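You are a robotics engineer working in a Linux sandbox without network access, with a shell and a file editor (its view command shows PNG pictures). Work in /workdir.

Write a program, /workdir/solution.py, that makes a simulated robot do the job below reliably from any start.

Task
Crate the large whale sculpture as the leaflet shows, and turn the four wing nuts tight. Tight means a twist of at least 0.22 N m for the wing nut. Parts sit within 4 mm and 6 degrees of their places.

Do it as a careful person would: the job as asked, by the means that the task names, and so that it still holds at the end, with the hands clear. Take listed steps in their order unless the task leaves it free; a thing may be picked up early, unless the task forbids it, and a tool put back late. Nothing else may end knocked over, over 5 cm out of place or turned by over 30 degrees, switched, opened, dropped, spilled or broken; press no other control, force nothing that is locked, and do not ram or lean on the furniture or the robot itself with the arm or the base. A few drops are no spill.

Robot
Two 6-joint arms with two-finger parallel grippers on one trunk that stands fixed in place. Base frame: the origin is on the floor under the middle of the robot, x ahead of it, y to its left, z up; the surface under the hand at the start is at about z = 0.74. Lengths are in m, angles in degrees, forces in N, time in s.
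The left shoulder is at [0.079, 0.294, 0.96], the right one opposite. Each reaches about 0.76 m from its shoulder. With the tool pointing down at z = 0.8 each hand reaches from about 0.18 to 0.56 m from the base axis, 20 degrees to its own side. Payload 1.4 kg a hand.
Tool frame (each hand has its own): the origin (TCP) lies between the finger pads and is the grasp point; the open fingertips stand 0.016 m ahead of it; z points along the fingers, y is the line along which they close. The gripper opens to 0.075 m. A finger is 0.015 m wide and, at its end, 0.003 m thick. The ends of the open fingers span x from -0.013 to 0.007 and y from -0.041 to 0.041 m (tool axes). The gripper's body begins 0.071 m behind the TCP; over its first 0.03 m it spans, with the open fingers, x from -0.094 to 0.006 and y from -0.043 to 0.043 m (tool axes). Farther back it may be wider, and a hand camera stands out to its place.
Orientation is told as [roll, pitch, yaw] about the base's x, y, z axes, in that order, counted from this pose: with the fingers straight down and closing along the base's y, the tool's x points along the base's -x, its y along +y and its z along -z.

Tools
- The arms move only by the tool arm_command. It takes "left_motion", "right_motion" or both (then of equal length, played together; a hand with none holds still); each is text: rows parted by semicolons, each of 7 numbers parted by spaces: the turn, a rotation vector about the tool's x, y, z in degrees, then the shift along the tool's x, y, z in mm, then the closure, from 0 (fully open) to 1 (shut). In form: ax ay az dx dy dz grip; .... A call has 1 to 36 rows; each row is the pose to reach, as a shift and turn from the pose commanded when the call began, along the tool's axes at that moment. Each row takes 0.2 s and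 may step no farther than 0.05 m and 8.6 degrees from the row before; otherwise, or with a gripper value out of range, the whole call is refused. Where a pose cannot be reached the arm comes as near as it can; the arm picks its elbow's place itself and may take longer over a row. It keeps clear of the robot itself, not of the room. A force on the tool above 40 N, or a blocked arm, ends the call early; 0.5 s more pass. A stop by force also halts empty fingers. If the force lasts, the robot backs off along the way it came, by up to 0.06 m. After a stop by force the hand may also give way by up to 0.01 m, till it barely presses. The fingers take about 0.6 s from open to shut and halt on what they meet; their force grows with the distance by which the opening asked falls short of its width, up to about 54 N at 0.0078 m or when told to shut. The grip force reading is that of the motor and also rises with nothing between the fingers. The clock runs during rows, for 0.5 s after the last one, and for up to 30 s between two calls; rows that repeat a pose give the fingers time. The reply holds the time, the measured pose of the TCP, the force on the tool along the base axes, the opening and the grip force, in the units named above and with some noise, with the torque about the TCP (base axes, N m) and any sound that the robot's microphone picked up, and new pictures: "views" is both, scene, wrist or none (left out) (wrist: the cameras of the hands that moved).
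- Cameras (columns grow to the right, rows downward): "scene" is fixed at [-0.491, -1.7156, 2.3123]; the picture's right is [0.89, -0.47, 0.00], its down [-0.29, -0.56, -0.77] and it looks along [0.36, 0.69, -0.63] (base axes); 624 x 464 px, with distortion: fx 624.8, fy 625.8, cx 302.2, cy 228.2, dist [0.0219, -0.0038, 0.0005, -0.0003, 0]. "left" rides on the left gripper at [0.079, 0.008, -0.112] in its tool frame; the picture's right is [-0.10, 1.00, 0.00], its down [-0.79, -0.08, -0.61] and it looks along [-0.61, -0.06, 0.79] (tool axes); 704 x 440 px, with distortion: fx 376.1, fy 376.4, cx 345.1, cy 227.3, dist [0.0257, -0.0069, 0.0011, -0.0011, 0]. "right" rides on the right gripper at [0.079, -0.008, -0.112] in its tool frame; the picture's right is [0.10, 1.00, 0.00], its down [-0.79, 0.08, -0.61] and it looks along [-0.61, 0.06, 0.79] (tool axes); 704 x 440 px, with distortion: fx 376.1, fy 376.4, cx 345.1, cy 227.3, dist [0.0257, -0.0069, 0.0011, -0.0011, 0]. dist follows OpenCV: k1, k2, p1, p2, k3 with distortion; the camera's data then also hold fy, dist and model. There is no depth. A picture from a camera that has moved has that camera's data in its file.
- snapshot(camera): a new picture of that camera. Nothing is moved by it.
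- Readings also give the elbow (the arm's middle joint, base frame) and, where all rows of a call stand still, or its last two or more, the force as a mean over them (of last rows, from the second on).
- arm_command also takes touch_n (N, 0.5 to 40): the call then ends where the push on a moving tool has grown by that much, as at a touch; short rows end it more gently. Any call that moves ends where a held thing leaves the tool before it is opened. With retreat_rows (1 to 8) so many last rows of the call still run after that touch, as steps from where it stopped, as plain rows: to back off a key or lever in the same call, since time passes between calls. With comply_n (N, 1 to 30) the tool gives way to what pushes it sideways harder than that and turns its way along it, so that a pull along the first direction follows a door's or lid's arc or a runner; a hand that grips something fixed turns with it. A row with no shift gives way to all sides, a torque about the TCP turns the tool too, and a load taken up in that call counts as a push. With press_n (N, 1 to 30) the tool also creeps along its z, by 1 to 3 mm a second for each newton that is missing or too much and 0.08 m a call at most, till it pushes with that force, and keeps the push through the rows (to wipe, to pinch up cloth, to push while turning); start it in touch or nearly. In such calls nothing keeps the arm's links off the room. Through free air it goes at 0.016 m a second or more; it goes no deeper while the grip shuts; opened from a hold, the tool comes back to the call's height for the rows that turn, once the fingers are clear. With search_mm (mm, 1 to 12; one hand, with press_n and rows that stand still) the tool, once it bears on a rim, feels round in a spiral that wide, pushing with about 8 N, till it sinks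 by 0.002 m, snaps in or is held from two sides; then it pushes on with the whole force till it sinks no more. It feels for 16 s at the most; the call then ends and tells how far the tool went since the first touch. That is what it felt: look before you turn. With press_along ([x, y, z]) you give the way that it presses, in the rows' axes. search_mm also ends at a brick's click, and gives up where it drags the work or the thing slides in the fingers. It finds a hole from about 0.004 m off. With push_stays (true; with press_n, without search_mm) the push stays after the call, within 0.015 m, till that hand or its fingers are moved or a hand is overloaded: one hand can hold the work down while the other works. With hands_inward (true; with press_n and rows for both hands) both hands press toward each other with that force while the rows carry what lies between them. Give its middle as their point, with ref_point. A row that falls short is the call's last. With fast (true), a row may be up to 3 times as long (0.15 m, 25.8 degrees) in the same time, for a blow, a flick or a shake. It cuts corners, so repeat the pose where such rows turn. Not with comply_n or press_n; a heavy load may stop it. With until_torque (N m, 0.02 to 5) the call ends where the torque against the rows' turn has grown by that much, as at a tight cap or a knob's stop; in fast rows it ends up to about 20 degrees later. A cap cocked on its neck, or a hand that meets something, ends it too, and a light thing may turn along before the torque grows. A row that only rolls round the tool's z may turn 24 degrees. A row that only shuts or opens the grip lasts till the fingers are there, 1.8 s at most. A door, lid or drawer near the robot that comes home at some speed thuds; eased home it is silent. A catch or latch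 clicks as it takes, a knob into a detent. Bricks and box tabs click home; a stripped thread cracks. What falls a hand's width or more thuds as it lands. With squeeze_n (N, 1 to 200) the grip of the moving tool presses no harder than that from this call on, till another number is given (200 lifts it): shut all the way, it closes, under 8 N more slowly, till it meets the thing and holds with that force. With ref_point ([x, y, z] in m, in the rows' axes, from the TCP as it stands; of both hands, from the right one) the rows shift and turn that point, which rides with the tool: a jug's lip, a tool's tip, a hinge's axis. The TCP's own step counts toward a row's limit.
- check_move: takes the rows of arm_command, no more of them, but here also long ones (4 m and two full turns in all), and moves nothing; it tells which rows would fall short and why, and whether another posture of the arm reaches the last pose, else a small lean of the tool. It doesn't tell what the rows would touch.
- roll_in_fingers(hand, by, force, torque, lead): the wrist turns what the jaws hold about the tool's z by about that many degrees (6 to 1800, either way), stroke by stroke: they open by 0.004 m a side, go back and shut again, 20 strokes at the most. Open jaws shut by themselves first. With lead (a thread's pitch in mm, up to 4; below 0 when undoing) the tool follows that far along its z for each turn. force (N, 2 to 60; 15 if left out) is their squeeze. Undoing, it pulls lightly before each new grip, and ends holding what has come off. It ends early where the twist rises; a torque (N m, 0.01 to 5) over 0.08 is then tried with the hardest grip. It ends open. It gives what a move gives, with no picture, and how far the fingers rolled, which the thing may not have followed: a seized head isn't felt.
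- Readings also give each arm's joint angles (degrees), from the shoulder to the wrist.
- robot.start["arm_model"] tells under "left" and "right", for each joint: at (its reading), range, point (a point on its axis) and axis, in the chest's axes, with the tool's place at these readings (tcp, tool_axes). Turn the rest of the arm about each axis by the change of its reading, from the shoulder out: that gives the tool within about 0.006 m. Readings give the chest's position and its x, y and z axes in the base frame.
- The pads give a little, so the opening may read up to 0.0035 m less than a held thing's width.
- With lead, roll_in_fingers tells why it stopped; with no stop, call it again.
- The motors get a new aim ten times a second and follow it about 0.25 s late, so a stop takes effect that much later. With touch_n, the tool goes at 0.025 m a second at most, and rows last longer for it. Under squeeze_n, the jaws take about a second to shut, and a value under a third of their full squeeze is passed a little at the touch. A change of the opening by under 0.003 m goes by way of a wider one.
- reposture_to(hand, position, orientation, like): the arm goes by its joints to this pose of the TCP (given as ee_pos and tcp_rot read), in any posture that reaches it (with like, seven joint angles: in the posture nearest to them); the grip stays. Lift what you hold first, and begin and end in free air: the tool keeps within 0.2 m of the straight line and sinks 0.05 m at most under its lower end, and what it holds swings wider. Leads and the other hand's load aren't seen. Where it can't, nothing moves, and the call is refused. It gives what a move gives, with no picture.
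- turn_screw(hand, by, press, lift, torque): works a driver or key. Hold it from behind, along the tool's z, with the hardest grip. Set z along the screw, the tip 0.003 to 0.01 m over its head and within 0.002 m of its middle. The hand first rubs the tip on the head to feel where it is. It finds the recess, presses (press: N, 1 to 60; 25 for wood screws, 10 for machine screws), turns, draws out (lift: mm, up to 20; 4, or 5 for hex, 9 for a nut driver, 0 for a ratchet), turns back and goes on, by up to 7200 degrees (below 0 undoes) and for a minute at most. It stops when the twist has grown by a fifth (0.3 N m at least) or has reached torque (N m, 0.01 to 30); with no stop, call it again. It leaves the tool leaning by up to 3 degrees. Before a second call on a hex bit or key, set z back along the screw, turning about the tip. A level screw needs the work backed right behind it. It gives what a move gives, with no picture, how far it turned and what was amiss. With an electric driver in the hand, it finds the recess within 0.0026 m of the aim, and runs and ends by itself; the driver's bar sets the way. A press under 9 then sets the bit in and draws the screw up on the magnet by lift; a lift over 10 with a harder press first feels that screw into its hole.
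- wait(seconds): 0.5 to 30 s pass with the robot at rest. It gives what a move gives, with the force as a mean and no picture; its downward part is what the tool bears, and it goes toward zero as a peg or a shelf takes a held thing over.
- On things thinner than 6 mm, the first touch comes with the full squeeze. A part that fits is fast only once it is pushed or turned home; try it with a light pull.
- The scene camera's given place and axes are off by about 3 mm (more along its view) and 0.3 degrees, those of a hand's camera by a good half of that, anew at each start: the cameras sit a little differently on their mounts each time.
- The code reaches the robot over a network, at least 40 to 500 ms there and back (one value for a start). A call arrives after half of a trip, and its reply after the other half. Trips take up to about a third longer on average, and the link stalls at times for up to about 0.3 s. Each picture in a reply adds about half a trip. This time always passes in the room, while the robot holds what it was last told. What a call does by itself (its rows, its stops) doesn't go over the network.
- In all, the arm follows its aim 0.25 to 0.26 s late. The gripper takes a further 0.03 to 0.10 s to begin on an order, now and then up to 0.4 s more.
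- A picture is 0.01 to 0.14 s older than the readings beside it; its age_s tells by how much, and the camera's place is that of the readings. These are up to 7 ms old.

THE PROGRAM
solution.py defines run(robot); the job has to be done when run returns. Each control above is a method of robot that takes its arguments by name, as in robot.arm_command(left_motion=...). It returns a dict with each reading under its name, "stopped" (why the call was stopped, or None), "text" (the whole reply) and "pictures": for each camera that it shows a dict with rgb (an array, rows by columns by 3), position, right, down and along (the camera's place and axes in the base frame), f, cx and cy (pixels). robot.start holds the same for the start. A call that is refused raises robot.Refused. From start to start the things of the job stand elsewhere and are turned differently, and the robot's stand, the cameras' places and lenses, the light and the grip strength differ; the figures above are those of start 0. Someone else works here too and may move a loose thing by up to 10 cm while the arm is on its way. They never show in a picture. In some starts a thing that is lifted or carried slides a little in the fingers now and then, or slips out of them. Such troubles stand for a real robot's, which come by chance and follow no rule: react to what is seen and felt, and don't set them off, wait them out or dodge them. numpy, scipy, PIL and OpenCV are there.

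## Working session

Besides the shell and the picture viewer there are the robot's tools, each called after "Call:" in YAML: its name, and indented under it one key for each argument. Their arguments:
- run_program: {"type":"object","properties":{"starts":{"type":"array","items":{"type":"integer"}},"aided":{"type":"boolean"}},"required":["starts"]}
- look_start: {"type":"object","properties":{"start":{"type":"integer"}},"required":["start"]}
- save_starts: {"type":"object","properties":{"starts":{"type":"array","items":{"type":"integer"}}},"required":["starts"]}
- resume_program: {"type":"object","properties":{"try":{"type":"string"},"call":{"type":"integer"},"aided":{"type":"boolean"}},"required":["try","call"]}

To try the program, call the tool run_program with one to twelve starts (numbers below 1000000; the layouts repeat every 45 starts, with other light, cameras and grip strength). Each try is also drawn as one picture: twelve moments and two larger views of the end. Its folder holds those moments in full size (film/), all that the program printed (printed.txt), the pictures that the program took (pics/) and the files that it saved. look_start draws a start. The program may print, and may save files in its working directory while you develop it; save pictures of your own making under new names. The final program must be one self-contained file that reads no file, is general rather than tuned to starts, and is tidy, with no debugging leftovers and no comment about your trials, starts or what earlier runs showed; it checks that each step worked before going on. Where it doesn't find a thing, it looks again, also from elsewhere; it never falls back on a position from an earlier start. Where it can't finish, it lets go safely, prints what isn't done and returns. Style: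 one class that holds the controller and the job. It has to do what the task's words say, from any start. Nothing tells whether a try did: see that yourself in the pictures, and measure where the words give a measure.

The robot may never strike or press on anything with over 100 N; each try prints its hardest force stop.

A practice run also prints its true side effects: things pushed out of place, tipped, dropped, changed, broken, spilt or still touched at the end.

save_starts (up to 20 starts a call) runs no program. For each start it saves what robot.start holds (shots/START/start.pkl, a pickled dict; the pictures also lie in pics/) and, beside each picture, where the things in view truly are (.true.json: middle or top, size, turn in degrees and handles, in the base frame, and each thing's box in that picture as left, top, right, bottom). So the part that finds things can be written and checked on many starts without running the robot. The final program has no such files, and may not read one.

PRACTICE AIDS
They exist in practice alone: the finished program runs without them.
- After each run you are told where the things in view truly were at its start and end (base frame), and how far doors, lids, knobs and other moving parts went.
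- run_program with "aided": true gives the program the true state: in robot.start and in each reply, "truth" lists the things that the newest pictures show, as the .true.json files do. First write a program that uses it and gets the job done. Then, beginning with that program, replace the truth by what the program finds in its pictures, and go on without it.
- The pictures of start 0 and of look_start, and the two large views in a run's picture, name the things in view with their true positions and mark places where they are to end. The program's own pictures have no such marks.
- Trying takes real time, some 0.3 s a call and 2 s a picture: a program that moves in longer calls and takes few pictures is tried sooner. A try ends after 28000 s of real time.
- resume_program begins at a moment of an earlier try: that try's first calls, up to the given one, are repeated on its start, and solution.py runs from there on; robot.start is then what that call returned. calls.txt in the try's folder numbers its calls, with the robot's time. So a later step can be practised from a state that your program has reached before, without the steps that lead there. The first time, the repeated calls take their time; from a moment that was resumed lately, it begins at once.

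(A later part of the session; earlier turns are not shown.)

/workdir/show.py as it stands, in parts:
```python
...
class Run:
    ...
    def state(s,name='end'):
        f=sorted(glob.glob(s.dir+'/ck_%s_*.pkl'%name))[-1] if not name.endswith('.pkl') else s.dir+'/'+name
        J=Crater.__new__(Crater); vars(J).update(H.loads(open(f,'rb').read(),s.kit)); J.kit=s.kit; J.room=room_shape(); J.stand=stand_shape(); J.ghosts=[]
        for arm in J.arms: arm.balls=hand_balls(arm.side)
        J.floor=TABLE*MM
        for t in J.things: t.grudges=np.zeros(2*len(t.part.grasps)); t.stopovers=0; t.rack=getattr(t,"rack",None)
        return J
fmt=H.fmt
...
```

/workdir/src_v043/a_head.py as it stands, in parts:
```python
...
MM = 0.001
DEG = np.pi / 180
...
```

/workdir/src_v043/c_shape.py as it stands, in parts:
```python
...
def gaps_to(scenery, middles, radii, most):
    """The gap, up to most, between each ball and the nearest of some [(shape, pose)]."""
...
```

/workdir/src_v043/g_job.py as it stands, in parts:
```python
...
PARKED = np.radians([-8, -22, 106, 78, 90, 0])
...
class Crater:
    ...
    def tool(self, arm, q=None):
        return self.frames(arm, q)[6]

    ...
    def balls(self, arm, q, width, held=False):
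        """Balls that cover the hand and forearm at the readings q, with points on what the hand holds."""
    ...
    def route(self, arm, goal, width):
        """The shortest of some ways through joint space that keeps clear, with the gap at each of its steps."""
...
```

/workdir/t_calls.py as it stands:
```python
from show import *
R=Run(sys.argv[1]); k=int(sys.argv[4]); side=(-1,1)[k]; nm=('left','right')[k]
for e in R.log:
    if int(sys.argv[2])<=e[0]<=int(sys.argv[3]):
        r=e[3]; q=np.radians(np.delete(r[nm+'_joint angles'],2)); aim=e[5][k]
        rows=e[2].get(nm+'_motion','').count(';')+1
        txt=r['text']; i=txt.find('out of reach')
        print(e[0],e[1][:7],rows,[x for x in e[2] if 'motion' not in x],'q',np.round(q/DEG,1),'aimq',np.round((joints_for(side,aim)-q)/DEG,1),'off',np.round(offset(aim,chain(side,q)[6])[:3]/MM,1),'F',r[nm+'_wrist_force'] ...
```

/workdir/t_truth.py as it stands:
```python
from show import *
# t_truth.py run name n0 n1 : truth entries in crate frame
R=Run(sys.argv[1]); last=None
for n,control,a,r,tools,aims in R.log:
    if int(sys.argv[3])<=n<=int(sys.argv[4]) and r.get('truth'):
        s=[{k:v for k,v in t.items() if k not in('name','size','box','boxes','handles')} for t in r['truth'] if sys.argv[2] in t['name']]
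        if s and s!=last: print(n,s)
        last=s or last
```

View /workdir/tmp/a.png

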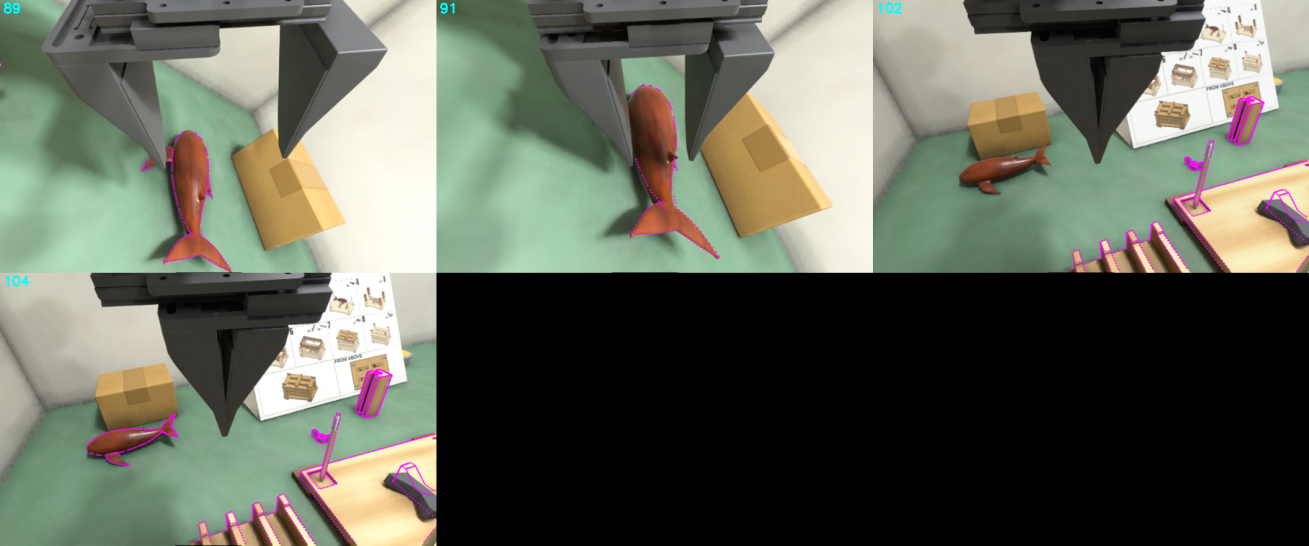

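```bash
cd /workdir && for d in runs/03[49]_start* runs/04[013]_start*; do awk -v d=$d '/MOVE whale/ {printf "%s%s", (p?"\n    ":"\n" d " "), substr($0,1,125); p=1; w=1; next} /MOVE/ {w=0} w && /TROUBLE|grip w| left \[/ {printf " | %s", substr($0,index($0,"]")+2,52)}' $d/trace.txt; done | grep -A2 "R[*s]\|R:" | cut -c1-260; echo; python t_truth.py 043_start151 cradle 57 113 | cut -c1-260; grep -v "settle\|  track" runs/043_start151/trace.txt | awk '/^\[/ {n=substr($1,2)+0} n>=35 && n<=87' | cut -c1-170
```

```text
runs/039_start103 [74 184] MOVE whale (196.5 356.1 -28.8|-0.2 -0.2 -111.1) l23R*:9.6 pinch [-26.   0.  21.] to (115.0 455.0 -25.7|0.0 0.0 -30.0 | grip w 29.4 | TROUBLE RuntimeError('the whale sits askew in the fi
    [92 223] MOVE whale (62.6 405.7 -25.8|0.0 -0.0 -105.1) l48s12/48:3.4 pinch [14.  0. 23.] to (0.0 0.0 15.0|0.0 0.0 -90.0) | grip w 42.1 | left [-0.5 -0.8 -0.4] [ 5.1  2.4 57. ] F [ 2. -2. -1
runs/039_start104 [71 166] MOVE whale (210.0 358.9 -25.8|-0.2 -0.0 -109.7) l16/17:1.9 pinch [24.  0. 23.] to (0.0 0.0 15.0|0.0 0.0 -90.0) | grip w 42.1 | left [-0.2  0.6 -0.1] [ 3.3  0.2 57.2] F [ 2. -2. -1
--
runs/039_start108 [106 247] MOVE whale (180.0 321.7 -26.0|0.2 0.2 -80.6) l29R*:10.4 pinch [-26.   0.  21.] to (145.0 330.0 -25.7|0.0 0.0 -15.0) | grip w 24.7
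    [122 275] MOVE whale (145.7 328.9 -25.6|-0.1 0.2 -20.4) l42/42:2.2 pinch [14.  0. 23.] to (0.0 0.0 15.0|0.0 0.0 -90.0) | grip w 41.7 | left [-1.   0.1 -0.6] [ 4.6  5.3 56.9] F [ 2. -1. -0
runs/039_start109 [75 174] MOVE whale (147.9 282.8 -28.3|0.1 0.2 -80.0) l36/36:0.2 pinch [24.  0. 23.] to (0.0 0.0 15.0|0.0 0.0 -90.0) | grip w 42.7 | left [-0.   1.8 -0.8] [ 4.5 -0.2 57.1] F [ 2. -3. -0
--
runs/039_start112 [71 179] MOVE whale (153.0 309.1 -25.5|0.3 -0.1 -80.2) l23R*:9.1 pinch [-26.   0.  21.] to (70.0 405.0 -25.7|0.0 0.0 -75.0) | grip w 27.6 | TROUBLE RuntimeError('the whale sits askew in the fi
    [89 215] MOVE whale (20.1 406.7 -25.6|-0.3 -0.1 -151.2) l6*:5.1 pinch [14.  0. 23.] to (45.0 405.0 -25.7|0.0 0.0 -75.0) | grip w 41.6
    [106 243] MOVE whale (44.8 404.7 -25.8|-0.0 0.1 -74.6) l54/54:1.4 pinch [14.  0. 23.] to (0.0 0.0 15.0|0.0 0.0 -90.0) | TROUBLE RuntimeError('the whale is not where it was'
--
runs/039_start113 [82 198] MOVE whale (146.7 366.3 -25.7|0.1 -0.0 -90.7) l23R*:9.1 pinch [-26.   0.  21.] to (120.0 405.0 -25.7|0.0 0.0 -60.0) | grip w 24.4
    [99 233] MOVE whale (119.3 403.8 -25.7|0.2 -0.0 -63.7) l48/48:1.4 pinch [14.  0. 23.] to (0.0 0.0 15.0|0.0 0.0 -90.0) | grip w 41.1 | left [-0.6 -1.3 -1. ] [ 3.5  0.4 57.2] F [ 3. -2. -0 | left [-0.2 -0.7 -0.2] [ 3.5 -0.2 57.2] F [-1.  3. -1
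runs/040_start114 [70 161] MOVE whale (199.2 294.2 -25.2|-0.0 -0.3 176.3) l36*:4.0 pinch [24.  0. 23.] to (145.0 205.0 -25.7|0.0 0.0 -165.0) | TROUBLE RuntimeError('the whale is not where it was'
--
runs/040_start115 [110 247] MOVE whale (169.5 392.6 -25.9|-0.0 -0.1 -142.1) l42R*:12.5 pinch [-26.   0.  21.] to (95.0 405.0 -25.7|0.0 0.0 -90. | grip w 23.6 | TROUBLE RuntimeError('the whale has slipped out of t
    [123 278] MOVE whale (152.8 378.0 -26.1|-0.5 -0.2 -154.8) l32*:9.8 pinch [14.  0. 23.] to (70.0 405.0 -25.7|0.0 0.0 -90.0) | grip w 41.6
    [141 308] MOVE whale (68.7 405.4 -25.8|0.0 -0.2 -90.4) l55/55:3.6 pinch [14.  0. 23.] to (0.0 0.0 15.0|0.0 0.0 -90.0) | grip w 41.5 | left [-1.2  0.7 -0.5] [ 4.8  1.5 57.1] F [ 3. -2. -1
--
    [109 269] MOVE whale (185.5 334.4 -25.8|-0.5 0.4 -9.7) l37R*:9.8 pinch [-26.   0.  21.] to (-130.0 -220.0 -25.7|0.0 0.0 -105. | grip w 24.9
    [130 316] MOVE whale (-131.3 -225.1 -26.6|-0.3 0.3 -105.2) r18/18:0.1 pinch [24.  0. 23.] to (0.0 0.0 15.0|0.0 0.0 -90.0) | grip w 42.7 | left [ 0.7  2.3 -0.1] [ 2.5  0.8 57.2] F [ 0.  0. -1
runs/040_start121 [87 197] MOVE whale (146.4 335.9 -25.9|0.0 -0.2 -110.1) l23*:10.4 pinch [24.  0. 23.] to (95.0 380.0 -25.7|0.0 0.0 -90.0) | grip w 42.2
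--
runs/041_start160 [101 242] MOVE whale (170.1 393.0 -25.9|-0.1 -0.1 -141.9) l42R*:12.9 pinch [-26.   0.  21.] to (95.0 405.0 -25.7|0.0 0.0 -90. | grip w 29.6 | TROUBLE RuntimeError('the whale sits askew in the fi
    [118 274] MOVE whale (44.8 454.2 -25.7|0.0 0.0 -90.4) l24*:9.0 pinch [24.  0. 23.] to (70.0 430.0 -25.7|0.0 0.0 -60.0) | grip w 42.2
    [135 306] MOVE whale (70.5 430.7 -25.8|-0.0 0.0 -59.7) l55/55:3.6 pinch [14.  0. 23.] to (0.0 0.0 15.0|0.0 0.0 -90.0) | grip w 41.6 | left [-0.8  2.1  0.1] [ 2.7  1.2 57.2] F [ 3. -2. -0
--
runs/043_start151 [87 226] MOVE whale (195.1 363.3 -26.0|-0.5 0.2 76.4) l47R*:23.6 pinch [-26.   0.  21.] to (120.0 405.0 -25.7|0.0 0.0 45.0) | TROUBLE RuntimeError('the fingers did not get hold o | TROUBLE LookupError('no hand can bring a whale to it | TROUBL
runs/043_start153 [104 238] MOVE whale (179.9 321.6 -25.7|0.2 0.0 -80.7) l33R*:9.9 pinch [-26.   0.  21.] to (145.0 330.0 -25.7|0.0 0.0 -15.0) | grip w 27.3 | TROUBLE RuntimeError('the whale sits askew in the fi
    [122 269] MOVE whale (122.0 378.5 -25.7|0.1 0.2 -90.0) l26/26:4.3 pinch [14.  0. 23.] to (0.0 0.0 15.0|0.0 0.0 -90.0) | grip w 41.6 | left [ 0.4 -0.1 -0.9] [ 4.5  6.1 56.8] F [ 3. -3. -0
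runs/043_start162 [102 259] MOVE whale (126.3 390.6 -26.4|-0.2 0.1 172.9) l37R*:12.5 pinch [-26.   0.  21.] to (95.0 380.0 -25.7|0.0 0.0 -90.0) | grip w 26.1
    [119 294] MOVE whale (96.6 377.7 -25.7|0.0 0.0 -90.0) l38/38:3.3 pinch [14.  0. 23.] to (0.0 0.0 15.0|0.0 0.0 -90.0) | grip w 41.7 | left [-0.5  0.9 -0.2] [ 4.3  1.1 57.1] F [ 3. -3. -1
runs/043_start169 [86 208] MOVE whale (132.9 329.1 -26.6|0.2 0.1 162.8) l36*:19.5 pinch [24.  0. 23.] to (70.0 430.0 -25.7|0.0 0.0 -105.0) | grip w 42.2
--
    [131 441] MOVE whale (189.3 210.4 -26.3|-0.6 -0.6 91.7) l35R*:10.4 pinch [-26.   0.  21.] to (70.0 405.0 -25.7|0.0 0.0 30.0) | grip w 30.0 | TROUBLE RuntimeError('the whale sits askew in the fi
    [147 477] MOVE whale (46.8 428.8 -25.7|0.2 -0.1 59.1) l43/43:3.3 pinch [14.  0. 23.] to (0.0 0.0 15.0|0.0 0.0 -90.0) | grip w 41.5 | left [ 0.7 -3.5 -1. ] [ 6.6  2.3 56.9] F [ 2. -2. -1 | left [ 0.9 -4.4 -1.3] [ 5.9  2.4 56.9] F [-1.  2. -1 | left [ 0.4 -4
    [178 547] MOVE whale (1.0 -6.5 13.9|1.8 -6.0 -89.8) r2/6:0.0 pinch [24.  0. 23.] to (0.0 0.0 15.0|0.0 0.0 -90.0) | grip w 42.4 | left [ 0.3  1.9 -0.7] [ 3.2  0.4 57.2] F [ 0.  0. -1
--
runs/043_start205 [112 237] MOVE whale (167.2 391.9 -25.8|0.0 0.1 -142.0) l42R*:12.9 pinch [-26.   0.  21.] to (90.0 405.0 -25.7|0.0 0.0 -90.0) | grip w 28.7 | TROUBLE RuntimeError('the whale sits askew in the fi
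    [128 267] MOVE whale (41.1 456.3 -25.7|-0.1 -0.2 -90.0) l18*:9.3 pinch [24.  0. 23.] to (65.0 430.0 -25.7|0.0 0.0 -60.0) | grip w 42.3
    [147 301] MOVE whale (63.2 430.2 -25.7|-0.2 0.1 -59.7) l55/55:3.6 pinch [14.  0. 23.] to (0.0 0.0 15.0|0.0 0.0 -90.0) | grip w 42.0 | left [-0.8  0.6 -1.5] [ 6.8  1.9 56.9] F [ 2. -2. -0

57 [{'centre': [0.558, -0.04, 0.779], 'yaw': 0.0, 'tilt': 0, 'foot_top_z': [0.761, 0.797]}, {'centre': [0.717, -0.215, 0.758], 'yaw': 59.0, 'tilt': 0, 'foot_top_z': [0.74, 0.776]}]
63 [{'centre': [0.558, -0.04, 0.779], 'yaw': 0.0, 'tilt': 0, 'foot_top_z': [0.761, 0.797]}, {'centre': [0.73, -0.216, 0.758], 'yaw': 34.0, 'tilt': 0, 'foot_top_z': [0.74, 0.776]}]
64 [{'centre': [0.558, -0.04, 0.779], 'yaw': 0.0, 'tilt': 0, 'foot_top_z': [0.761, 0.797]}, {'centre': [0.725, -0.216, 0.768], 'yaw': 34.0, 'tilt': 1, 'foot_top_z': [0.749, 0.787]}]
65 [{'centre': [0.558, -0.04, 0.779], 'yaw': 0.0, 'tilt': 0, 'foot_top_z': [0.761, 0.797]}, {'centre': [0.725, -0.216, 0.768], 'yaw': 34.0, 'tilt': 1, 'foot_top_z': [0.75, 0.787]}]
66 [{'centre': [0.558, -0.04, 0.779], 'yaw': 0.0, 'tilt': 0, 'foot_top_z': [0.761, 0.797]}, {'centre': [0.726, -0.216, 0.769], 'yaw': 34.0, 'tilt': 1, 'foot_top_z': [0.751, 0.788]}]
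67 [{'centre': [0.558, -0.04, 0.779], 'yaw': 0.0, 'tilt': 0, 'foot_top_z': [0.761, 0.797]}, {'centre': [0.573, -0.127, 0.807], 'yaw': -1.0, 'tilt': 14, 'foot_top_z': [0.784, 0.83]}]
68 [{'centre': [0.558, -0.04, 0.779], 'yaw': 0.0, 'tilt': 0, 'foot_top_z': [0.761, 0.797]}, {'centre': [0.573, -0.127, 0.807], 'yaw': -1.0, 'tilt': 14, 'foot_top_z': [0.784, 0.829]}]
69 [{'centre': [0.558, -0.04, 0.779], 'yaw': 0.0, 'tilt': 0, 'foot_top_z': [0.761, 0.797]}, {'centre': [0.573, -0.127, 0.806], 'yaw': -1.0, 'tilt': 14, 'foot_top_z': [0.784, 0.829]}]
71 [{'centre': [0.558, -0.04, 0.779], 'yaw': 0.0, 'tilt': 0, 'foot_top_z': [0.761, 0.797]}, {'centre': [0.561, -0.126, 0.785], 'yaw': -3.0, 'tilt': 2, 'foot_top_z': [0.766, 0.804]}]
72 [{'centre': [0.558, -0.04, 0.779], 'yaw': 0.0, 'tilt': 0, 'foot_top_z': [0.761, 0.797]}, {'centre': [0.561, -0.127, 0.785], 'yaw': -3.0, 'tilt': 2, 'foot_top_z': [0.766, 0.804]}]
75 [{'centre': [0.558, -0.04, 0.779], 'yaw': 0.0, 'tilt': 0, 'foot_top_z': [0.761, 0.797]}, {'centre': [0.56, -0.127, 0.788], 'yaw': -3.0, 'tilt': 2, 'foot_top_z': [0.769, 0.807]}]
76 [{'centre': [0.558, -0.04, 0.779], 'yaw': 0.0, 'tilt': 0, 'foot_top_z': [0.761, 0.797]}, {'centre': [0.56, -0.129, 0.797], 'yaw': -3.0, 'tilt': 14, 'foot_top_z': [0.774, 0.82]}]
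79 [{'centre': [0.559, -0.04, 0.779], 'yaw': 0.0, 'tilt': 0, 'foot_top_z': [0.761, 0.797]}, {'centre': [0.56, -0.125, 0.781], 'yaw': -1.0, 'tilt': 1, 'foot_top_z': [0.762, 0.799]}]
81 [{'centre': [0.559, -0.04, 0.779], 'yaw': 0.0, 'tilt': 0, 'foot_top_z': [0.761, 0.797]}, {'centre': [0.559, -0.126, 0.78], 'yaw': -1.0, 'tilt': 1, 'foot_top_z': [0.761, 0.798]}]
83 [{'centre': [0.559, -0.04, 0.779], 'yaw': 0.0, 'tilt': 0, 'foot_top_z': [0.761, 0.797]}, {'centre': [0.56, -0.126, 0.78], 'yaw': -1.0, 'tilt': 1, 'foot_top_z': [0.761, 0.798]}]
84 [{'centre': [0.559, -0.04, 0.779], 'yaw': 0.0, 'tilt': 0, 'foot_top_z': [0.761, 0.797]}, {'centre': [0.56, -0.126, 0.779], 'yaw': 0.0, 'tilt': 0, 'foot_top_z': [0.761, 0.797]}]
98 [{'centre': [0.56, -0.033, 0.774], 'yaw': 0.0, 'tilt': 72, 'foot_top_z': [0.761, 0.787]}, {'centre': [0.56, -0.126, 0.779], 'yaw': 0.0, 'tilt': 0, 'foot_top_z': [0.761, 0.797]}]
[35 107] detect post 2.2s 
      (-160.9 -218.5 -26.0|0.1 -0.1 -128.0) share 0.89 merit 146 lead 78 
      (-131.9 -117.1 -25.8|-0.0 -0.1 45.5) share 0.92 merit 102 lead 30
[35 107] detect nut 2.0s 
      (-105.2 -219.6 -25.9|0.0 0.0 60.6) share 0.86 merit 36 lead 36
[35 107] MOVE cradle (115.6 207.1 -25.6|-0.1 0.0 165.3) l36/36:1.7 pinch [17.  0. 22.] to (0.0 22.0 -4.8|0.0 0.0 0.0)
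[43 128] grip w 15.3
[50 150] felt [-1.1 -0.4 -3.4] [-1.2 -0.6 -3.3] F [-2.  2.  2.] w 15.3
[52 153] dip (-1, 1) [-0.2 -0.2 -4. ] [-0.2 -0.2 -4.2] F [-3.  3.  2.] w 15.3
[53 155] bottom [ 0.4 -0.6  1.7] [-0.1  0.1 -0.1] F [ 3. -2. -2.] w 15.3
[57 160] search ['0.82/132', '0.82/132'] F [ 2. -0.  0.] w 0.1
[57 160]   search cradle True [ -0.05  -0.4   -2.24   0.27  -0.46 179.79]
[57 160] left [ 0.  -0.1  0.1] [ 0.6 -0.2 57.3] F [ 1. -0. -1.] w 23.2
[57 160] MOVE cradle (158.4 -152.5 -25.8|-0.0 -0.2 59.5) r54s24/54:5.0 pinch [-17.   0.  22.] to (0.0 -64.0 -4.8|0.0 0.0 0.0)
[63 175] grip w 15.3
[71 199] felt [-0.9  0.9  1.6] [-1.   0.6  2.4] F [-2.  1.  4.] w 15.3
[74 202] dip (-1, 1) [0.6 0.4 2.2] [0.6 0.3 1. ] F [0. 1. 2.] w 15.3
[79 215] felt [ 0.   0.5 -2.4] [ 0.   1.3 -2. ] F [1. 0. 0.] w 15.2
[82 218] dip (1, 1) [-0.7  0.  -3.5] [-0.7  1.1 -3.3] F [1. 0. 0.] w 15.2
[83 221] bottom [-0.3  0.3  1.6] [-0.9  0.   0.8] F [-2. -1.  3.] w 15.2
[87 226] search ['0.93/110', '0.93/110'] F [-1.  0.  0.] w 0.0
[87 226]   search cradle True [ 0.96 -1.   -1.04  0.22 -0.26 -0.56]
[87 226] left [ 0.5 -0.2  0.3] [ 0.2  0.  57.3] F [ 1.  0. -1.] w 24.1
[87 226] MOVE whale (195.1 363.3 -26.0|-0.5 0.2 76.4) l47R*:23.6 pinch [-26.   0.  21.] to (120.0 405.0 -25.7|0.0 0.0 45.0)
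```

```bash
cd /workdir && python t_calls.py 043_start151 83 100 1 | cut -c1-200; cat > q.py <<'E'
from show import *
R=Run('043_start151'); J=R.state('ck_whal_97.pkl')
arm=J.right
print('q',np.round(arm.q/DEG,1),arm.width, fmt(J.tool(arm)))
path,gaps=J.route(arm,PARKED,arm.width)
print(np.round(gaps/MM,0)[:30])
cr=[t for t in J.things if t.part.name=='cradle']
for q in path[:24]:
    m,r=J.balls(arm,q,arm.width)
    g=[gaps_to([(t.part.shape,t.T)],m,r,0.06) for t in cr]
    print(fmt(J.tool(arm,q)),[(round(x.min()/MM,1),int(x.argmin())) for x in g])
print(len(arm.balls))
last=None
for n,c,a,r,tools,aims in R.log:
    if 80<=n<=100 and r.get('truth'): print(n,[(t['centre'],t['tilt']) for t in r['truth'] if 'cradle' in t['name']])
E
python q.py
```

```text
83 arm_com 5 [] q [ 24.2  40.7 112.7 -20.8 107.7  14.9] aimq [-0.  -0.1  0.9  0.2 -0.4  0.9] off [-7.   0.9  1.4] F [-2.2, -0.8, 2.9] w 0.0152  
84 arm_com 1 [] q [ 24.2  40.8 112.6 -20.8 107.7  15.7] aimq [-0.3  0.6 -0.3 -0.   0.4  0.5] off [-1.6  2.9 -3.2] F [-2.3, -0.4, -0.5] w 0.0241  
85 arm_com 5 [] q [ 26.   33.6 119.1 -19.7 109.1  16.9] aimq [-2.1  7.8 -6.8 -1.1 -1.  -0.7] off [ -0.4   3.5 -38.1] F [1.9, 2.4, -1.8] w 0.0241  
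86 arm_com 1 ['views'] q [ 26.   33.6 119.1 -19.7 109.1  16.9] aimq [ 0.1 -0.8  0.5  0.1  0.3  0.2] off [2.3 0.1 3.5] F [0.7, -0.6, -1.7] w 0.0241  
87 arm_com 1 ['views'] q [ 26.   33.6 119.1 -19.7 109.1  16.9] aimq [ 0.1 -0.8  0.5  0.1  0.3  0.2] off [2.3 0.1 3.5] F [1.6, 0.9, -1.7] w 0.0241  
88 arm_com 1 [] q [ 26.   33.6 119.1 -19.7 109.1  16.9] aimq [ 0.1 -0.8  0.5  0.1  0.3  0.2] off [2.3 0.1 3.5] F [1.1, 0.6, -1.0] w 0.0241  
89 arm_com 1 ['views'] q [ 26.   33.6 119.1 -19.7 109.1  16.9] aimq [ 0.1 -0.8  0.5  0.1  0.3  0.2] off [2.3 0.1 3.5] F [1.0, 0.2, -0.8] w 0.0241  
90 arm_com 1 [] q [ 26.1  33.6 119.1 -19.7 109.1  16.9] aimq [ 0.  -0.8  0.5  0.1  0.3  0.2] off [2.5 0.9 3.3] F [0.8, 0.2, -1.1] w 0.0241  
91 arm_com 1 ['views'] q [ 26.1  33.6 119.1 -19.7 109.1  16.9] aimq [ 0.  -0.8  0.5  0.1  0.3  0.2] off [2.5 0.9 3.3] F [0.9, 0.5, -1.5] w 0.0241  
92 arm_com 1 [] q [ 26.1  33.5 119.2 -19.7 109.1  16.9] aimq [ 0.  -0.7  0.4  0.1  0.3  0.2] off [2.5 0.7 2.8] F [1.4, 0.8, 0.1] w 0.0241  
93 arm_com 1 [] q [ 26.1  33.5 119.2 -19.7 109.1  16.9] aimq [ 0.  -0.7  0.4  0.1  0.3  0.2] off [2.5 0.7 2.8] F [1.4, 0.6, -0.7] w 0.0241  
94 arm_com 1 [] q [ 26.1  33.5 119.2 -19.7 109.1  16.9] aimq [ 0.  -0.7  0.4  0.1  0.3  0.2] off [2.5 0.7 2.8] F [0.7, -0.3, -0.7] w 0.0241  
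95 arm_com 1 [] q [ 26.1  33.5 119.2 -19.7 109.1  16.9] aimq [ 0.  -0.7  0.4  0.1  0.3  0.2] off [2.5 0.7 2.8] F [1.5, 0.0, 0.0] w 0.0241  
96 arm_com 1 [] q [ 26.1  33.5 119.2 -19.6 109.1  16.9] aimq [ 0.  -0.7  0.4  0.   0.3  0.2] off [2.9 0.6 2.8] F [0.2, 0.4, -0.5] w 0.0241  
97 arm_com 1 [] q [ 26.1  33.5 119.2 -19.6 109.1  16.9] aimq [ 0.  -0.7  0.4  0.   0.3  0.2] off [2.9 0.6 2.8] F [0.5, 0.0, -1.0] w 0.0241  
98 arm_com 22 [] q [ -7.8 -22.2 106.5  77.6  90.2   0.2] aimq [ 33.9  55.   13.1 -97.2  19.2  16.9] off [ -22.9 -194.  -353.8] F [1.1, 0.8, -1.5] w 0.0241  
99 arm_com 1 [] q [ -7.8 -22.2 106.4  77.6  90.2   0.2] aimq [-0.4 -0.3 -0.8  0.7 -0.3 -0.6] off [0.2 0.9 4.2] F [-0.5, 0.4, -0.6] w 0.0241  
100 arm_com 1 [] q [ -7.8 -22.2 106.4  77.6  90.2   0.2] aimq [-0.4 -0.3 -0.8  0.7 -0.3 -0.6] off [0.2 0.9 4.2] F [0.7, 0.6, -0.7] w 0.0241  
q [ 26.1  33.5 119.2 -19.6 109.1  16.9] 0.0241 (-56.9 -63.6 41.5|179.3 53.3 178.3)
[13. 16. 17. 18. 18. 22. 24. 25. 30. 34. 35. 30. 35. 40. 40. 40. 40. 40. 40. 40. 40. 40. 40. 40. 40. 40. 40. 40. 40. 40.]
(-55.5 -62.9 51.1|179.3 53.3 178.3) [(np.float64(48.1), 56), (np.float64(12.6), 4)]
(-54.3 -62.3 60.8|179.3 53.3 178.3) [(np.float64(47.5), 56), (np.float64(15.5), 0)]
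(-53.4 -61.9 70.5|179.3 53.3 178.3) [(np.float64(52.9), 56), (np.float64(25.1), 1)]
(-52.8 -61.6 80.4|179.3 53.3 178.3) [(np.float64(54.9), 44), (np.float64(35.0), 1)]
(-52.5 -61.5 90.4|179.3 53.3 178.3) [(np.float64(58.0), 30), (np.float64(45.0), 1)]
(-52.5 -61.4 100.5|179.3 53.3 178.3) [(np.float64(59.9), 8), (np.float64(55.0), 1)]
(-52.7 -61.6 110.6|179.3 53.3 178.3) [(np.float64(60.0), 0), (np.float64(60.0), 0)]
(-53.3 -61.9 120.8|179.3 53.3 178.3) [(np.float64(60.0), 0), (np.float64(60.0), 0)]
(-54.2 -62.3 131.0|179.3 53.3 178.3) [(np.float64(60.0), 0), (np.float64(60.0), 0)]
(-55.4 -62.9 141.3|179.3 53.3 178.2) [(np.float64(60.0), 0), (np.float64(60.0), 0)]
(-56.9 -63.6 151.6|179.3 53.3 178.2) [(np.float64(60.0), 0), (np.float64(60.0), 0)]
(-59.5 -73.5 156.6|-179.9 52.3 178.6) [(np.float64(60.0), 0), (np.float64(60.0), 0)]
(-62.6 -83.4 161.6|-179.2 51.3 178.9) [(np.float64(60.0), 0), (np.float64(60.0), 0)]
(-66.2 -93.1 166.6|-178.5 50.3 179.1) [(np.float64(60.0), 0), (np.float64(60.0), 0)]
(-70.2 -102.8 171.5|-177.9 49.2 179.2) [(np.float64(60.0), 0), (np.float64(60.0), 0)]
(-74.6 -112.3 176.5|-177.4 48.2 179.3) [(np.float64(60.0), 0), (np.float64(60.0), 0)]
(-79.4 -121.8 181.4|-176.9 47.1 179.3) [(np.float64(60.0), 0), (np.float64(60.0), 0)]
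(-84.6 -131.0 186.2|-176.5 46.1 179.3) [(np.float64(60.0), 0), (np.float64(60.0), 0)]
(-90.3 -140.1 191.1|-176.2 45.0 179.3) [(np.float64(60.0), 0), (np.float64(60.0), 0)]
(-96.4 -149.0 195.9|-175.8 44.0 179.2) [(np.float64(60.0), 0), (np.float64(60.0), 0)]
(-102.8 -157.7 200.7|-175.6 42.9 179.0) [(np.float64(60.0), 0), (np.float64(60.0), 0)]
(-109.7 -166.2 205.4|-175.4 41.9 178.9) [(np.float64(60.0), 0), (np.float64(60.0), 0)]
(-117.0 -174.4 210.1|-175.2 40.8 178.7) [(np.float64(60.0), 0), (np.float64(60.0), 0)]
(-124.6 -182.4 214.7|-175.1 39.8 178.4) [(np.float64(60.0), 0), (np.float64(60.0), 0)]
100
80 [([0.559, -0.04, 0.779], 0), ([0.56, -0.125, 0.781], 1)]
81 [([0.559, -0.04, 0.779], 0), ([0.559, -0.126, 0.78], 1)]
82 [([0.559, -0.04, 0.779], 0), ([0.559, -0.126, 0.78], 1)]
83 [([0.559, -0.04, 0.779], 0), ([0.56, -0.126, 0.78], 1)]
84 [([0.559, -0.04, 0.779], 0), ([0.56, -0.126, 0.779], 0)]
85 [([0.559, -0.04, 0.779], 0), ([0.56, -0.126, 0.779], 0)]
86 [([0.559, -0.04, 0.779], 0), ([0.56, -0.126, 0.779], 0)]
87 [([0.559, -0.04, 0.779], 0), ([0.56, -0.126, 0.779], 0)]
88 [([0.559, -0.04, 0.779], 0), ([0.56, -0.126, 0.779], 0)]
89 [([0.559, -0.04, 0.779], 0), ([0.56, -0.126, 0.779], 0)]
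90 [([0.559, -0.04, 0.779], 0), ([0.56, -0.126, 0.779], 0)]
91 [([0.559, -0.04, 0.779], 0), ([0.56, -0.126, 0.779], 0)]
92 [([0.559, -0.04, 0.779], 0), ([0.56, -0.126, 0.779], 0)]
93 [([0.559, -0.04, 0.779], 0), ([0.56, -0.126, 0.779], 0)]
94 [([0.559, -0.04, 0.779], 0), ([0.56, -0.126, 0.779], 0)]
95 [([0.559, -0.04, 0.779], 0), ([0.56, -0.126, 0.779], 0)]
96 [([0.559, -0.04, 0.779], 0), ([0.56, -0.126, 0.779], 0)]
97 [([0.559, -0.04, 0.779], 0), ([0.56, -0.126, 0.779], 0)]
98 [([0.56, -0.033, 0.774], 72), ([0.56, -0.126, 0.779], 0)]
99 [([0.56, -0.033, 0.774], 72), ([0.56, -0.126, 0.779], 0)]
100 [([0.56, -0.033, 0.774], 72), ([0.56, -0.126, 0.779], 0)]
```

```bash
cd /workdir; wc -l src/*.py; cat src/j_*.py; cat src/k_*.py
```

```text
    20 src/a_head.py
   104 src/b_geom.py
   153 src/c_shape.py
   240 src/d_parts.py
   173 src/e_view.py
   173 src/f_arm.py
   807 src/g_job.py
   311 src/h_plan.py
   482 src/i_carry.py
   125 src/j_nuts.py
   131 src/k_run.py
  2719 total

    # ------------------------------------------------------------ the wing nuts

    def start_thread(self, arm, seat, way):
        """Gives the held nut a first turn on its rod, as far as the hand can go, and lets it go."""
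        nut, poses = arm.held, seat.T @ about(2, np.arange(0, 91, 6) * -DEG) @ way
        postures = self.readings_for(arm, self.tool_for(arm, poses) @ pose(np.outer((0, -STANDOFF), EZ))[:, None])
        usable = np.isfinite(strain(postures).sum(0)) & (self.clearance(arm, postures[0], nut.width + PLAY, self.obstacles()) > 1.5 * MM)
        count = max(np.cumprod(usable).sum(), 1)
        self.bear_down(arm, poses[np.r_[:count, count - 1]], np.r_[np.full(count, 3.0), 0])
        self.let_go(arm)
        self.reset(nut, poses[count - 1], spread(0.5, 5))
        nut.seat, seat.thing = seat, nut

    def plan_stroke(self, nut):
        """The arm that can turn the nut farthest in one grip, and its tool's poses over the nut's foot, clockwise."""
        yaws, best = about(2, np.arange(240, -241, -5) * DEG), (-np.inf, None, None)
        for arm in self.arms:
            for tilt in range(-10, 61, 5):
                R = tool_turn(0, tilt)
                lowest = apply(pose(R=R), np.array([(6.5, 0, 16), (-5, 0, 16)]) * MM)[:, 2].min()
                tools = yaws @ pose(-(R @ (-1.5, 0, 10)) * (MM, MM, 0) + EZ * (3 * MM - lowest), R)
                postures = np.array([self.readings_for(arm, shifted(tools, (*nut.seat.T[:2, 3], z * MM))) for z in NUT_TRAVEL])
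                costs = strain(postures, 3).max(0)
                usable = np.isfinite(costs)
                if usable.any():
                    usable[usable] = self.clearance(arm, postures[1, usable], AROUND_NUT, self.obstacles(nut), beside=PARKED) > 2 * MM
                for first in np.flatnonzero(usable):
                    last = first + np.cumprod(usable[first:first + 34]).sum()
                    worth = 5 * (last - first) - 0.1 * abs(tilt) - 8 * costs[first:last].max()
                    best = max(best, (worth, arm, tools[first:last]), key=lambda option: option[0])
        if best[1] is None or len(best[2]) < 12:
            raise RuntimeError("no hand can turn one of the nuts")
        return best[1:]

    def see_nut(self, arm, nut):
        """Finds the turn and the height of a nut on its rod; tells whether it is there."""
        view = self.look(arm, nut)
        view.T = self.tool(arm) @ arm.mount
        heights = np.arange(NUT_TRAVEL[1] - 1, NUT_TRAVEL[0] + 3)
        tries = np.array([flat(*nut.seat.T[:2, 3] / MM, z, yaw) for z in heights for yaw in range(0, 180, 5)])
        scores = self.support([view], nut.part.shape, tries, 2)
        self.reset(nut, tries[scores.argmax()], spread(np.array([0.4, 0.4, 1.5]), np.array([1.0, 1.0, 6])))
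        return self.track(view, nut).found

    def twist(self, arm, nut):
        """The torque with which the hand turns the nut clockwise, as the motors tell it."""
        return arm.torque[2] + np.cross(self.tool(arm)[:3, 3] - nut.seat.T[:3, 3], arm.force)[2]

    def screw_down(self, seat):
        """Turns a nut down its rod, stroke by stroke, and tight."""
        nut = seat.thing
        arm, tools = self.plan_stroke(nut)
        height, idle, missed = float(np.clip(nut.T[2, 3] / MM, *NUT_TRAVEL[::-1])), [0.06], 0

        def stroke():
            return shifted(tools, (*seat.T[:2, 3], height * MM))

        self.make_room(arm, self.readings_for(arm, stroke()))
        nears = self.readings_for(arm, stroke() @ pose(EZ * -STANDOFF))
        start = (strain(nears, -30) + np.linspace(0, 1, len(nears))).argmin()
        self.travel(arm, nears[start], AROUND_NUT)
        self.see_nut(arm, nut)
        self.slide(arm, stroke()[start], 10 * MM)
        try:
            for count in range(650 // len(tools) + 4):
                self.turn_back(arm, stroke())
                if count % 4 == 3 or missed:
                    if self.see_nut(arm, nut):
                        height = max((height + nut.T[2, 3] / MM) / 2, NUT_TRAVEL[1])
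                    elif missed > 1:
                        break
                seat.done = self.wind(arm, nut, stroke(), height - NUT_TRAVEL[1], idle)
                if seat.done:
                    break
                missed = missed + 1 if arm.width < 8 * MM else 0
                height = max(height - PITCH * len(tools) * 5 / 360, NUT_TRAVEL[1])
        finally:
            self.set_opening(arm, AROUND_NUT)
            self.back_off(arm)
        seen = self.see_nut(arm, nut)
        self.note(arm, "tight", nut.T[None, :3, 3])
        if not seen and not seat.done:
            seat.thing, nut.seat, nut.lost = None, None, True
            raise RuntimeError("a nut has come off its rod")
        seat.done = seat.done and not (seen and nut.T[2, 3] > (NUT_TRAVEL[1] + 2.5) * MM)
        if not seat.done:
            raise RuntimeError("a nut is not yet down and tight")

    def turn_back(self, arm, tools):
        """Opens the fingers round a nut and takes the hand back to the first of these tool poses."""
        for _ in range(3):
            back = self.readings_for(arm, tools[np.r_[self.place_in(arm, tools):0:-4, 0]])
            if not self.drive(arm, back, 1 - AROUND_NUT / OPEN, wait=True, fast=True):
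                return
        raise RuntimeError("the hand was stopped beside a nut")

    def place_in(self, arm, tools):
        """The index of the pose in tools that is turned most like the arm's tool."""
        return int(norm(offset(self.tool(arm), tools)[:, 3:]).argmin())

    def wind(self, arm, nut, tools, left, idle):
        """Grips the nut and turns it through these tool poses, in shorter steps when few millimetres of thread are left and
        when it grows stiff. idle collects the twists of free running. Tells whether the nut has come tight."""
        postures, place = self.readings_for(arm, tools), 0
        self.set_opening(arm, 0.0)
        for _ in range(len(tools) + 5):
            running = max(np.median(idle), 0.05)
            extra = self.twist(arm, nut) - running
            self.note(arm, "twist %.1f %d %.2f" % (left, place, extra), offset(tools[place], self.tool(arm)).reshape(2, 3) * [[1], [MM / DEG]])
            if extra > TIGHT:
                self.call("wait", seconds=0.5)
                if self.twist(arm, nut) - running > TIGHT - 0.05:
                    return arm.width > 8 * MM
            elif extra < 0.12 and place:
                idle.append(extra + running)
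            if place == len(tools) - 1:
                break
            last = min(place + (1 if extra > 0.12 else 7 if left < 0.9 else 11 if left < 2 else len(tools)), len(tools) - 1)
            rows = postures[np.r_[place + 3:last:3, last, last]]
            guard = dict(until_torque=0.5) if len(rows) > 5 else {}
            push = np.outer(np.r_[np.full(len(rows) - 1, 2.0 * (left > 3.3)), 0], np.r_[-EZ, 0, 0, 0])
            stopped = self.drive(arm, rows, push=push, fast=len(rows) > 2, **guard)
            place = self.place_in(arm, tools) if stopped else last
        return False

    # ------------------------------------------------------------ the job

    def shelves(self, area):
        """Where within an area something may come to lie: each place's corners and height."""
        places = [(area, TABLE * MM)]
        for thing in self.things:
            if thing.part.deck is not None and not thing.lost:
                corners = apply(thing.T, np.vstack(thing.part.shape.corners))[:, :2]
                within = np.array([np.maximum(corners.min(0), area[0]), np.minimum(corners.max(0), area[1])])
                if (within[0] < within[1]).all():
                    places.append((within, thing.T[2, 3] + thing.part.deck * MM))
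        return places

    def refind(self, thing, reaches=(0.14, 0.2, 0.3, 1.0, 1.0)):
        """Searches for a thing that is not where it was thought to be, near that place first. Gives the views that it took."""
        points, part = grid(self.bench, 15 * MM, (TABLE + 2) * MM), thing.part
        was, views = thing.T[:3, 3].copy(), []
        self.reset(thing, pose(-EZ), spread(1, 1))
        wishes = np.exp(-(norm(points[:, :2] - was[:2]) / 0.11) ** 2)
        for reach in reaches:
            self.keep_high(part is not self.kit.nut)
            views += [self.scan(points, wishes) for _ in range(2 if reach < 1 else 3)]
            targets = [self.inspect(views, [part], was, reach) for _ in range(0 if reach < 0.2 else 2)]
            self.keep_high(False)
            area = np.clip(was[:2] + [[-reach], [reach]], *self.bench + [[-0.015], [0.015]])
            found = [fit for rests in (part.rests[:1], part.rests[1:]) if rests
                     for within, level in self.shelves(area) for fit in self.detect(views, part, rests, within, level=level)]
            for target in targets if len(part.grasps) else ():
                if all(fit.share < 0.85 for fit in found):
                    around = np.array([[-1], [1]]) * (0.6 * norm(part.shape.half) + 15 * MM)
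                    found += self.detect(views, part, leaning(part), target[:2] + around)
            best = max(found, key=lambda fit: fit.merit, default=None)
            if best and (targets or best.share > 0.85):
                self.reset(thing, best.T, self.resting(best.T, 3, 2) + spread(1, 2) * (best.T[2, 2] < 0.999))
                thing.lost = False
                break
            wishes = wishes + 0.3 * (norm(points[:, :2] - was[:2]) < 1.5 * reach)
        return views

    def refind_rack(self, rack):
        """Finds a rack anew together with the slats in it; one that is not in its slot then counts as lost by itself."""
        slats, empty, was = [thing for thing in self.things if thing.rack is rack], rack.part, rack.T
        shape = rack_shape(2 * empty.shape.half[0] / MM, [slat.place for slat in slats])
        rack.part, rack.lost = make_part(empty.name, shape, "wood", period=360), True
        for slat in slats:
            self.reset(slat, pose(-EZ), spread(1, 1))
        try:
            views = self.refind(rack, (0.14, 0.2))
        finally:
            self.reset(rack, was if rack.lost else rack.T, self.resting(was, 3, 2))
            rack.part, rack.lost = empty, False
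            for slat in slats:
                self.reset(slat, rack.T @ slat.place, self.resting(rack.T, 3, 1))
        for slat in slats:
            fit = self.rate(views, [view.free for view in views], slat.part, slat.T, self.scenery(slat))
            slat.lost = fit.share < 0.6
            slat.rack = None if slat.lost else rack

    def free_hands(self):
        """Stands whatever a hand still holds on the bench."""
        for arm in self.arms:
            if arm.held:
                self.check_hold(arm, 1.5, 3.0)
                self.slide(arm, shifted(self.tool(arm), EZ * self.lift_of(arm.held)), 8 * MM)
                self.put_down(arm)

    def advance(self, seats):
        """One move toward finishing these seats."""
        part = seats[0].part
        self.keep_high(False)
        self.free_hands()
        for thing in self.things:
            if thing.lost and thing.rack:
                self.refind_rack(thing.rack)
        for thing in [t for t in self.things if t.lost and (t.T[2, 3] > -0.5 or t.part is part)]:
            self.refind(thing)
            if thing.lost and thing.part is part:
                raise LookupError("a " + part.name + " cannot be found")
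        loose_nuts = [seat for seat in seats if seat.thing and seat.part is self.kit.nut]
        if loose_nuts:
            return self.screw_down(loose_nuts[0])
        move = None if seats[0].foreseen else self.plan_ahead(seats)
        for seat in seats if move is None else ():
            seat.foreseen = True
        move = move or self.plan([seat for seat in seats if seat.part is part])
        if not np.isfinite(move.cost):
            for thing in self.of_kind(part):
                thing.lost = not thing.seat
            raise LookupError("no hand can bring a " + part.name + " to its place")
        self.carry(move)
        if move.seat and move.seat.thing:
            move.seat.done = part is not self.kit.nut

    def do_step(self, name):
        seats, troubles = self.steps[name], 0
        for _ in range(4 * len(seats) + 12):
            left = [seat for seat in seats if not seat.done]
            if not left:
                return
            try:
                self.advance(left)
            except (RuntimeError, LookupError, self.robot.Refused) as trouble:
                print(f"{name}: {trouble}")
                troubles += 4 if isinstance(trouble, LookupError) else 1
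                if troubles > 11:
                    break
        raise RuntimeError(f"the {name} could not be put right")

    def do_job(self):
        try:
            self.survey()
            for name in self.steps:
                self.do_step(name)
        except (RuntimeError, LookupError, self.robot.Refused) as trouble:
            print("Giving up:", trouble)
        self.stand_clear()
        left = [name for name, seats in self.steps.items() if not all(seat.done for seat in seats)]
        print("Not done: " + ", ".join(left) if left else "The whale is crated and the four wing nuts are tight.")

    def stand_clear(self):
        """Puts down what the hands hold and folds the arms away."""
        for action in (self.free_hands, lambda: self.park(self.left), lambda: self.park(self.right)):
            try:
                action()
            except (RuntimeError, self.robot.Refused) as trouble:
                print("Standing clear:", trouble)


def run(robot):
    Crater(robot).do_job()
```

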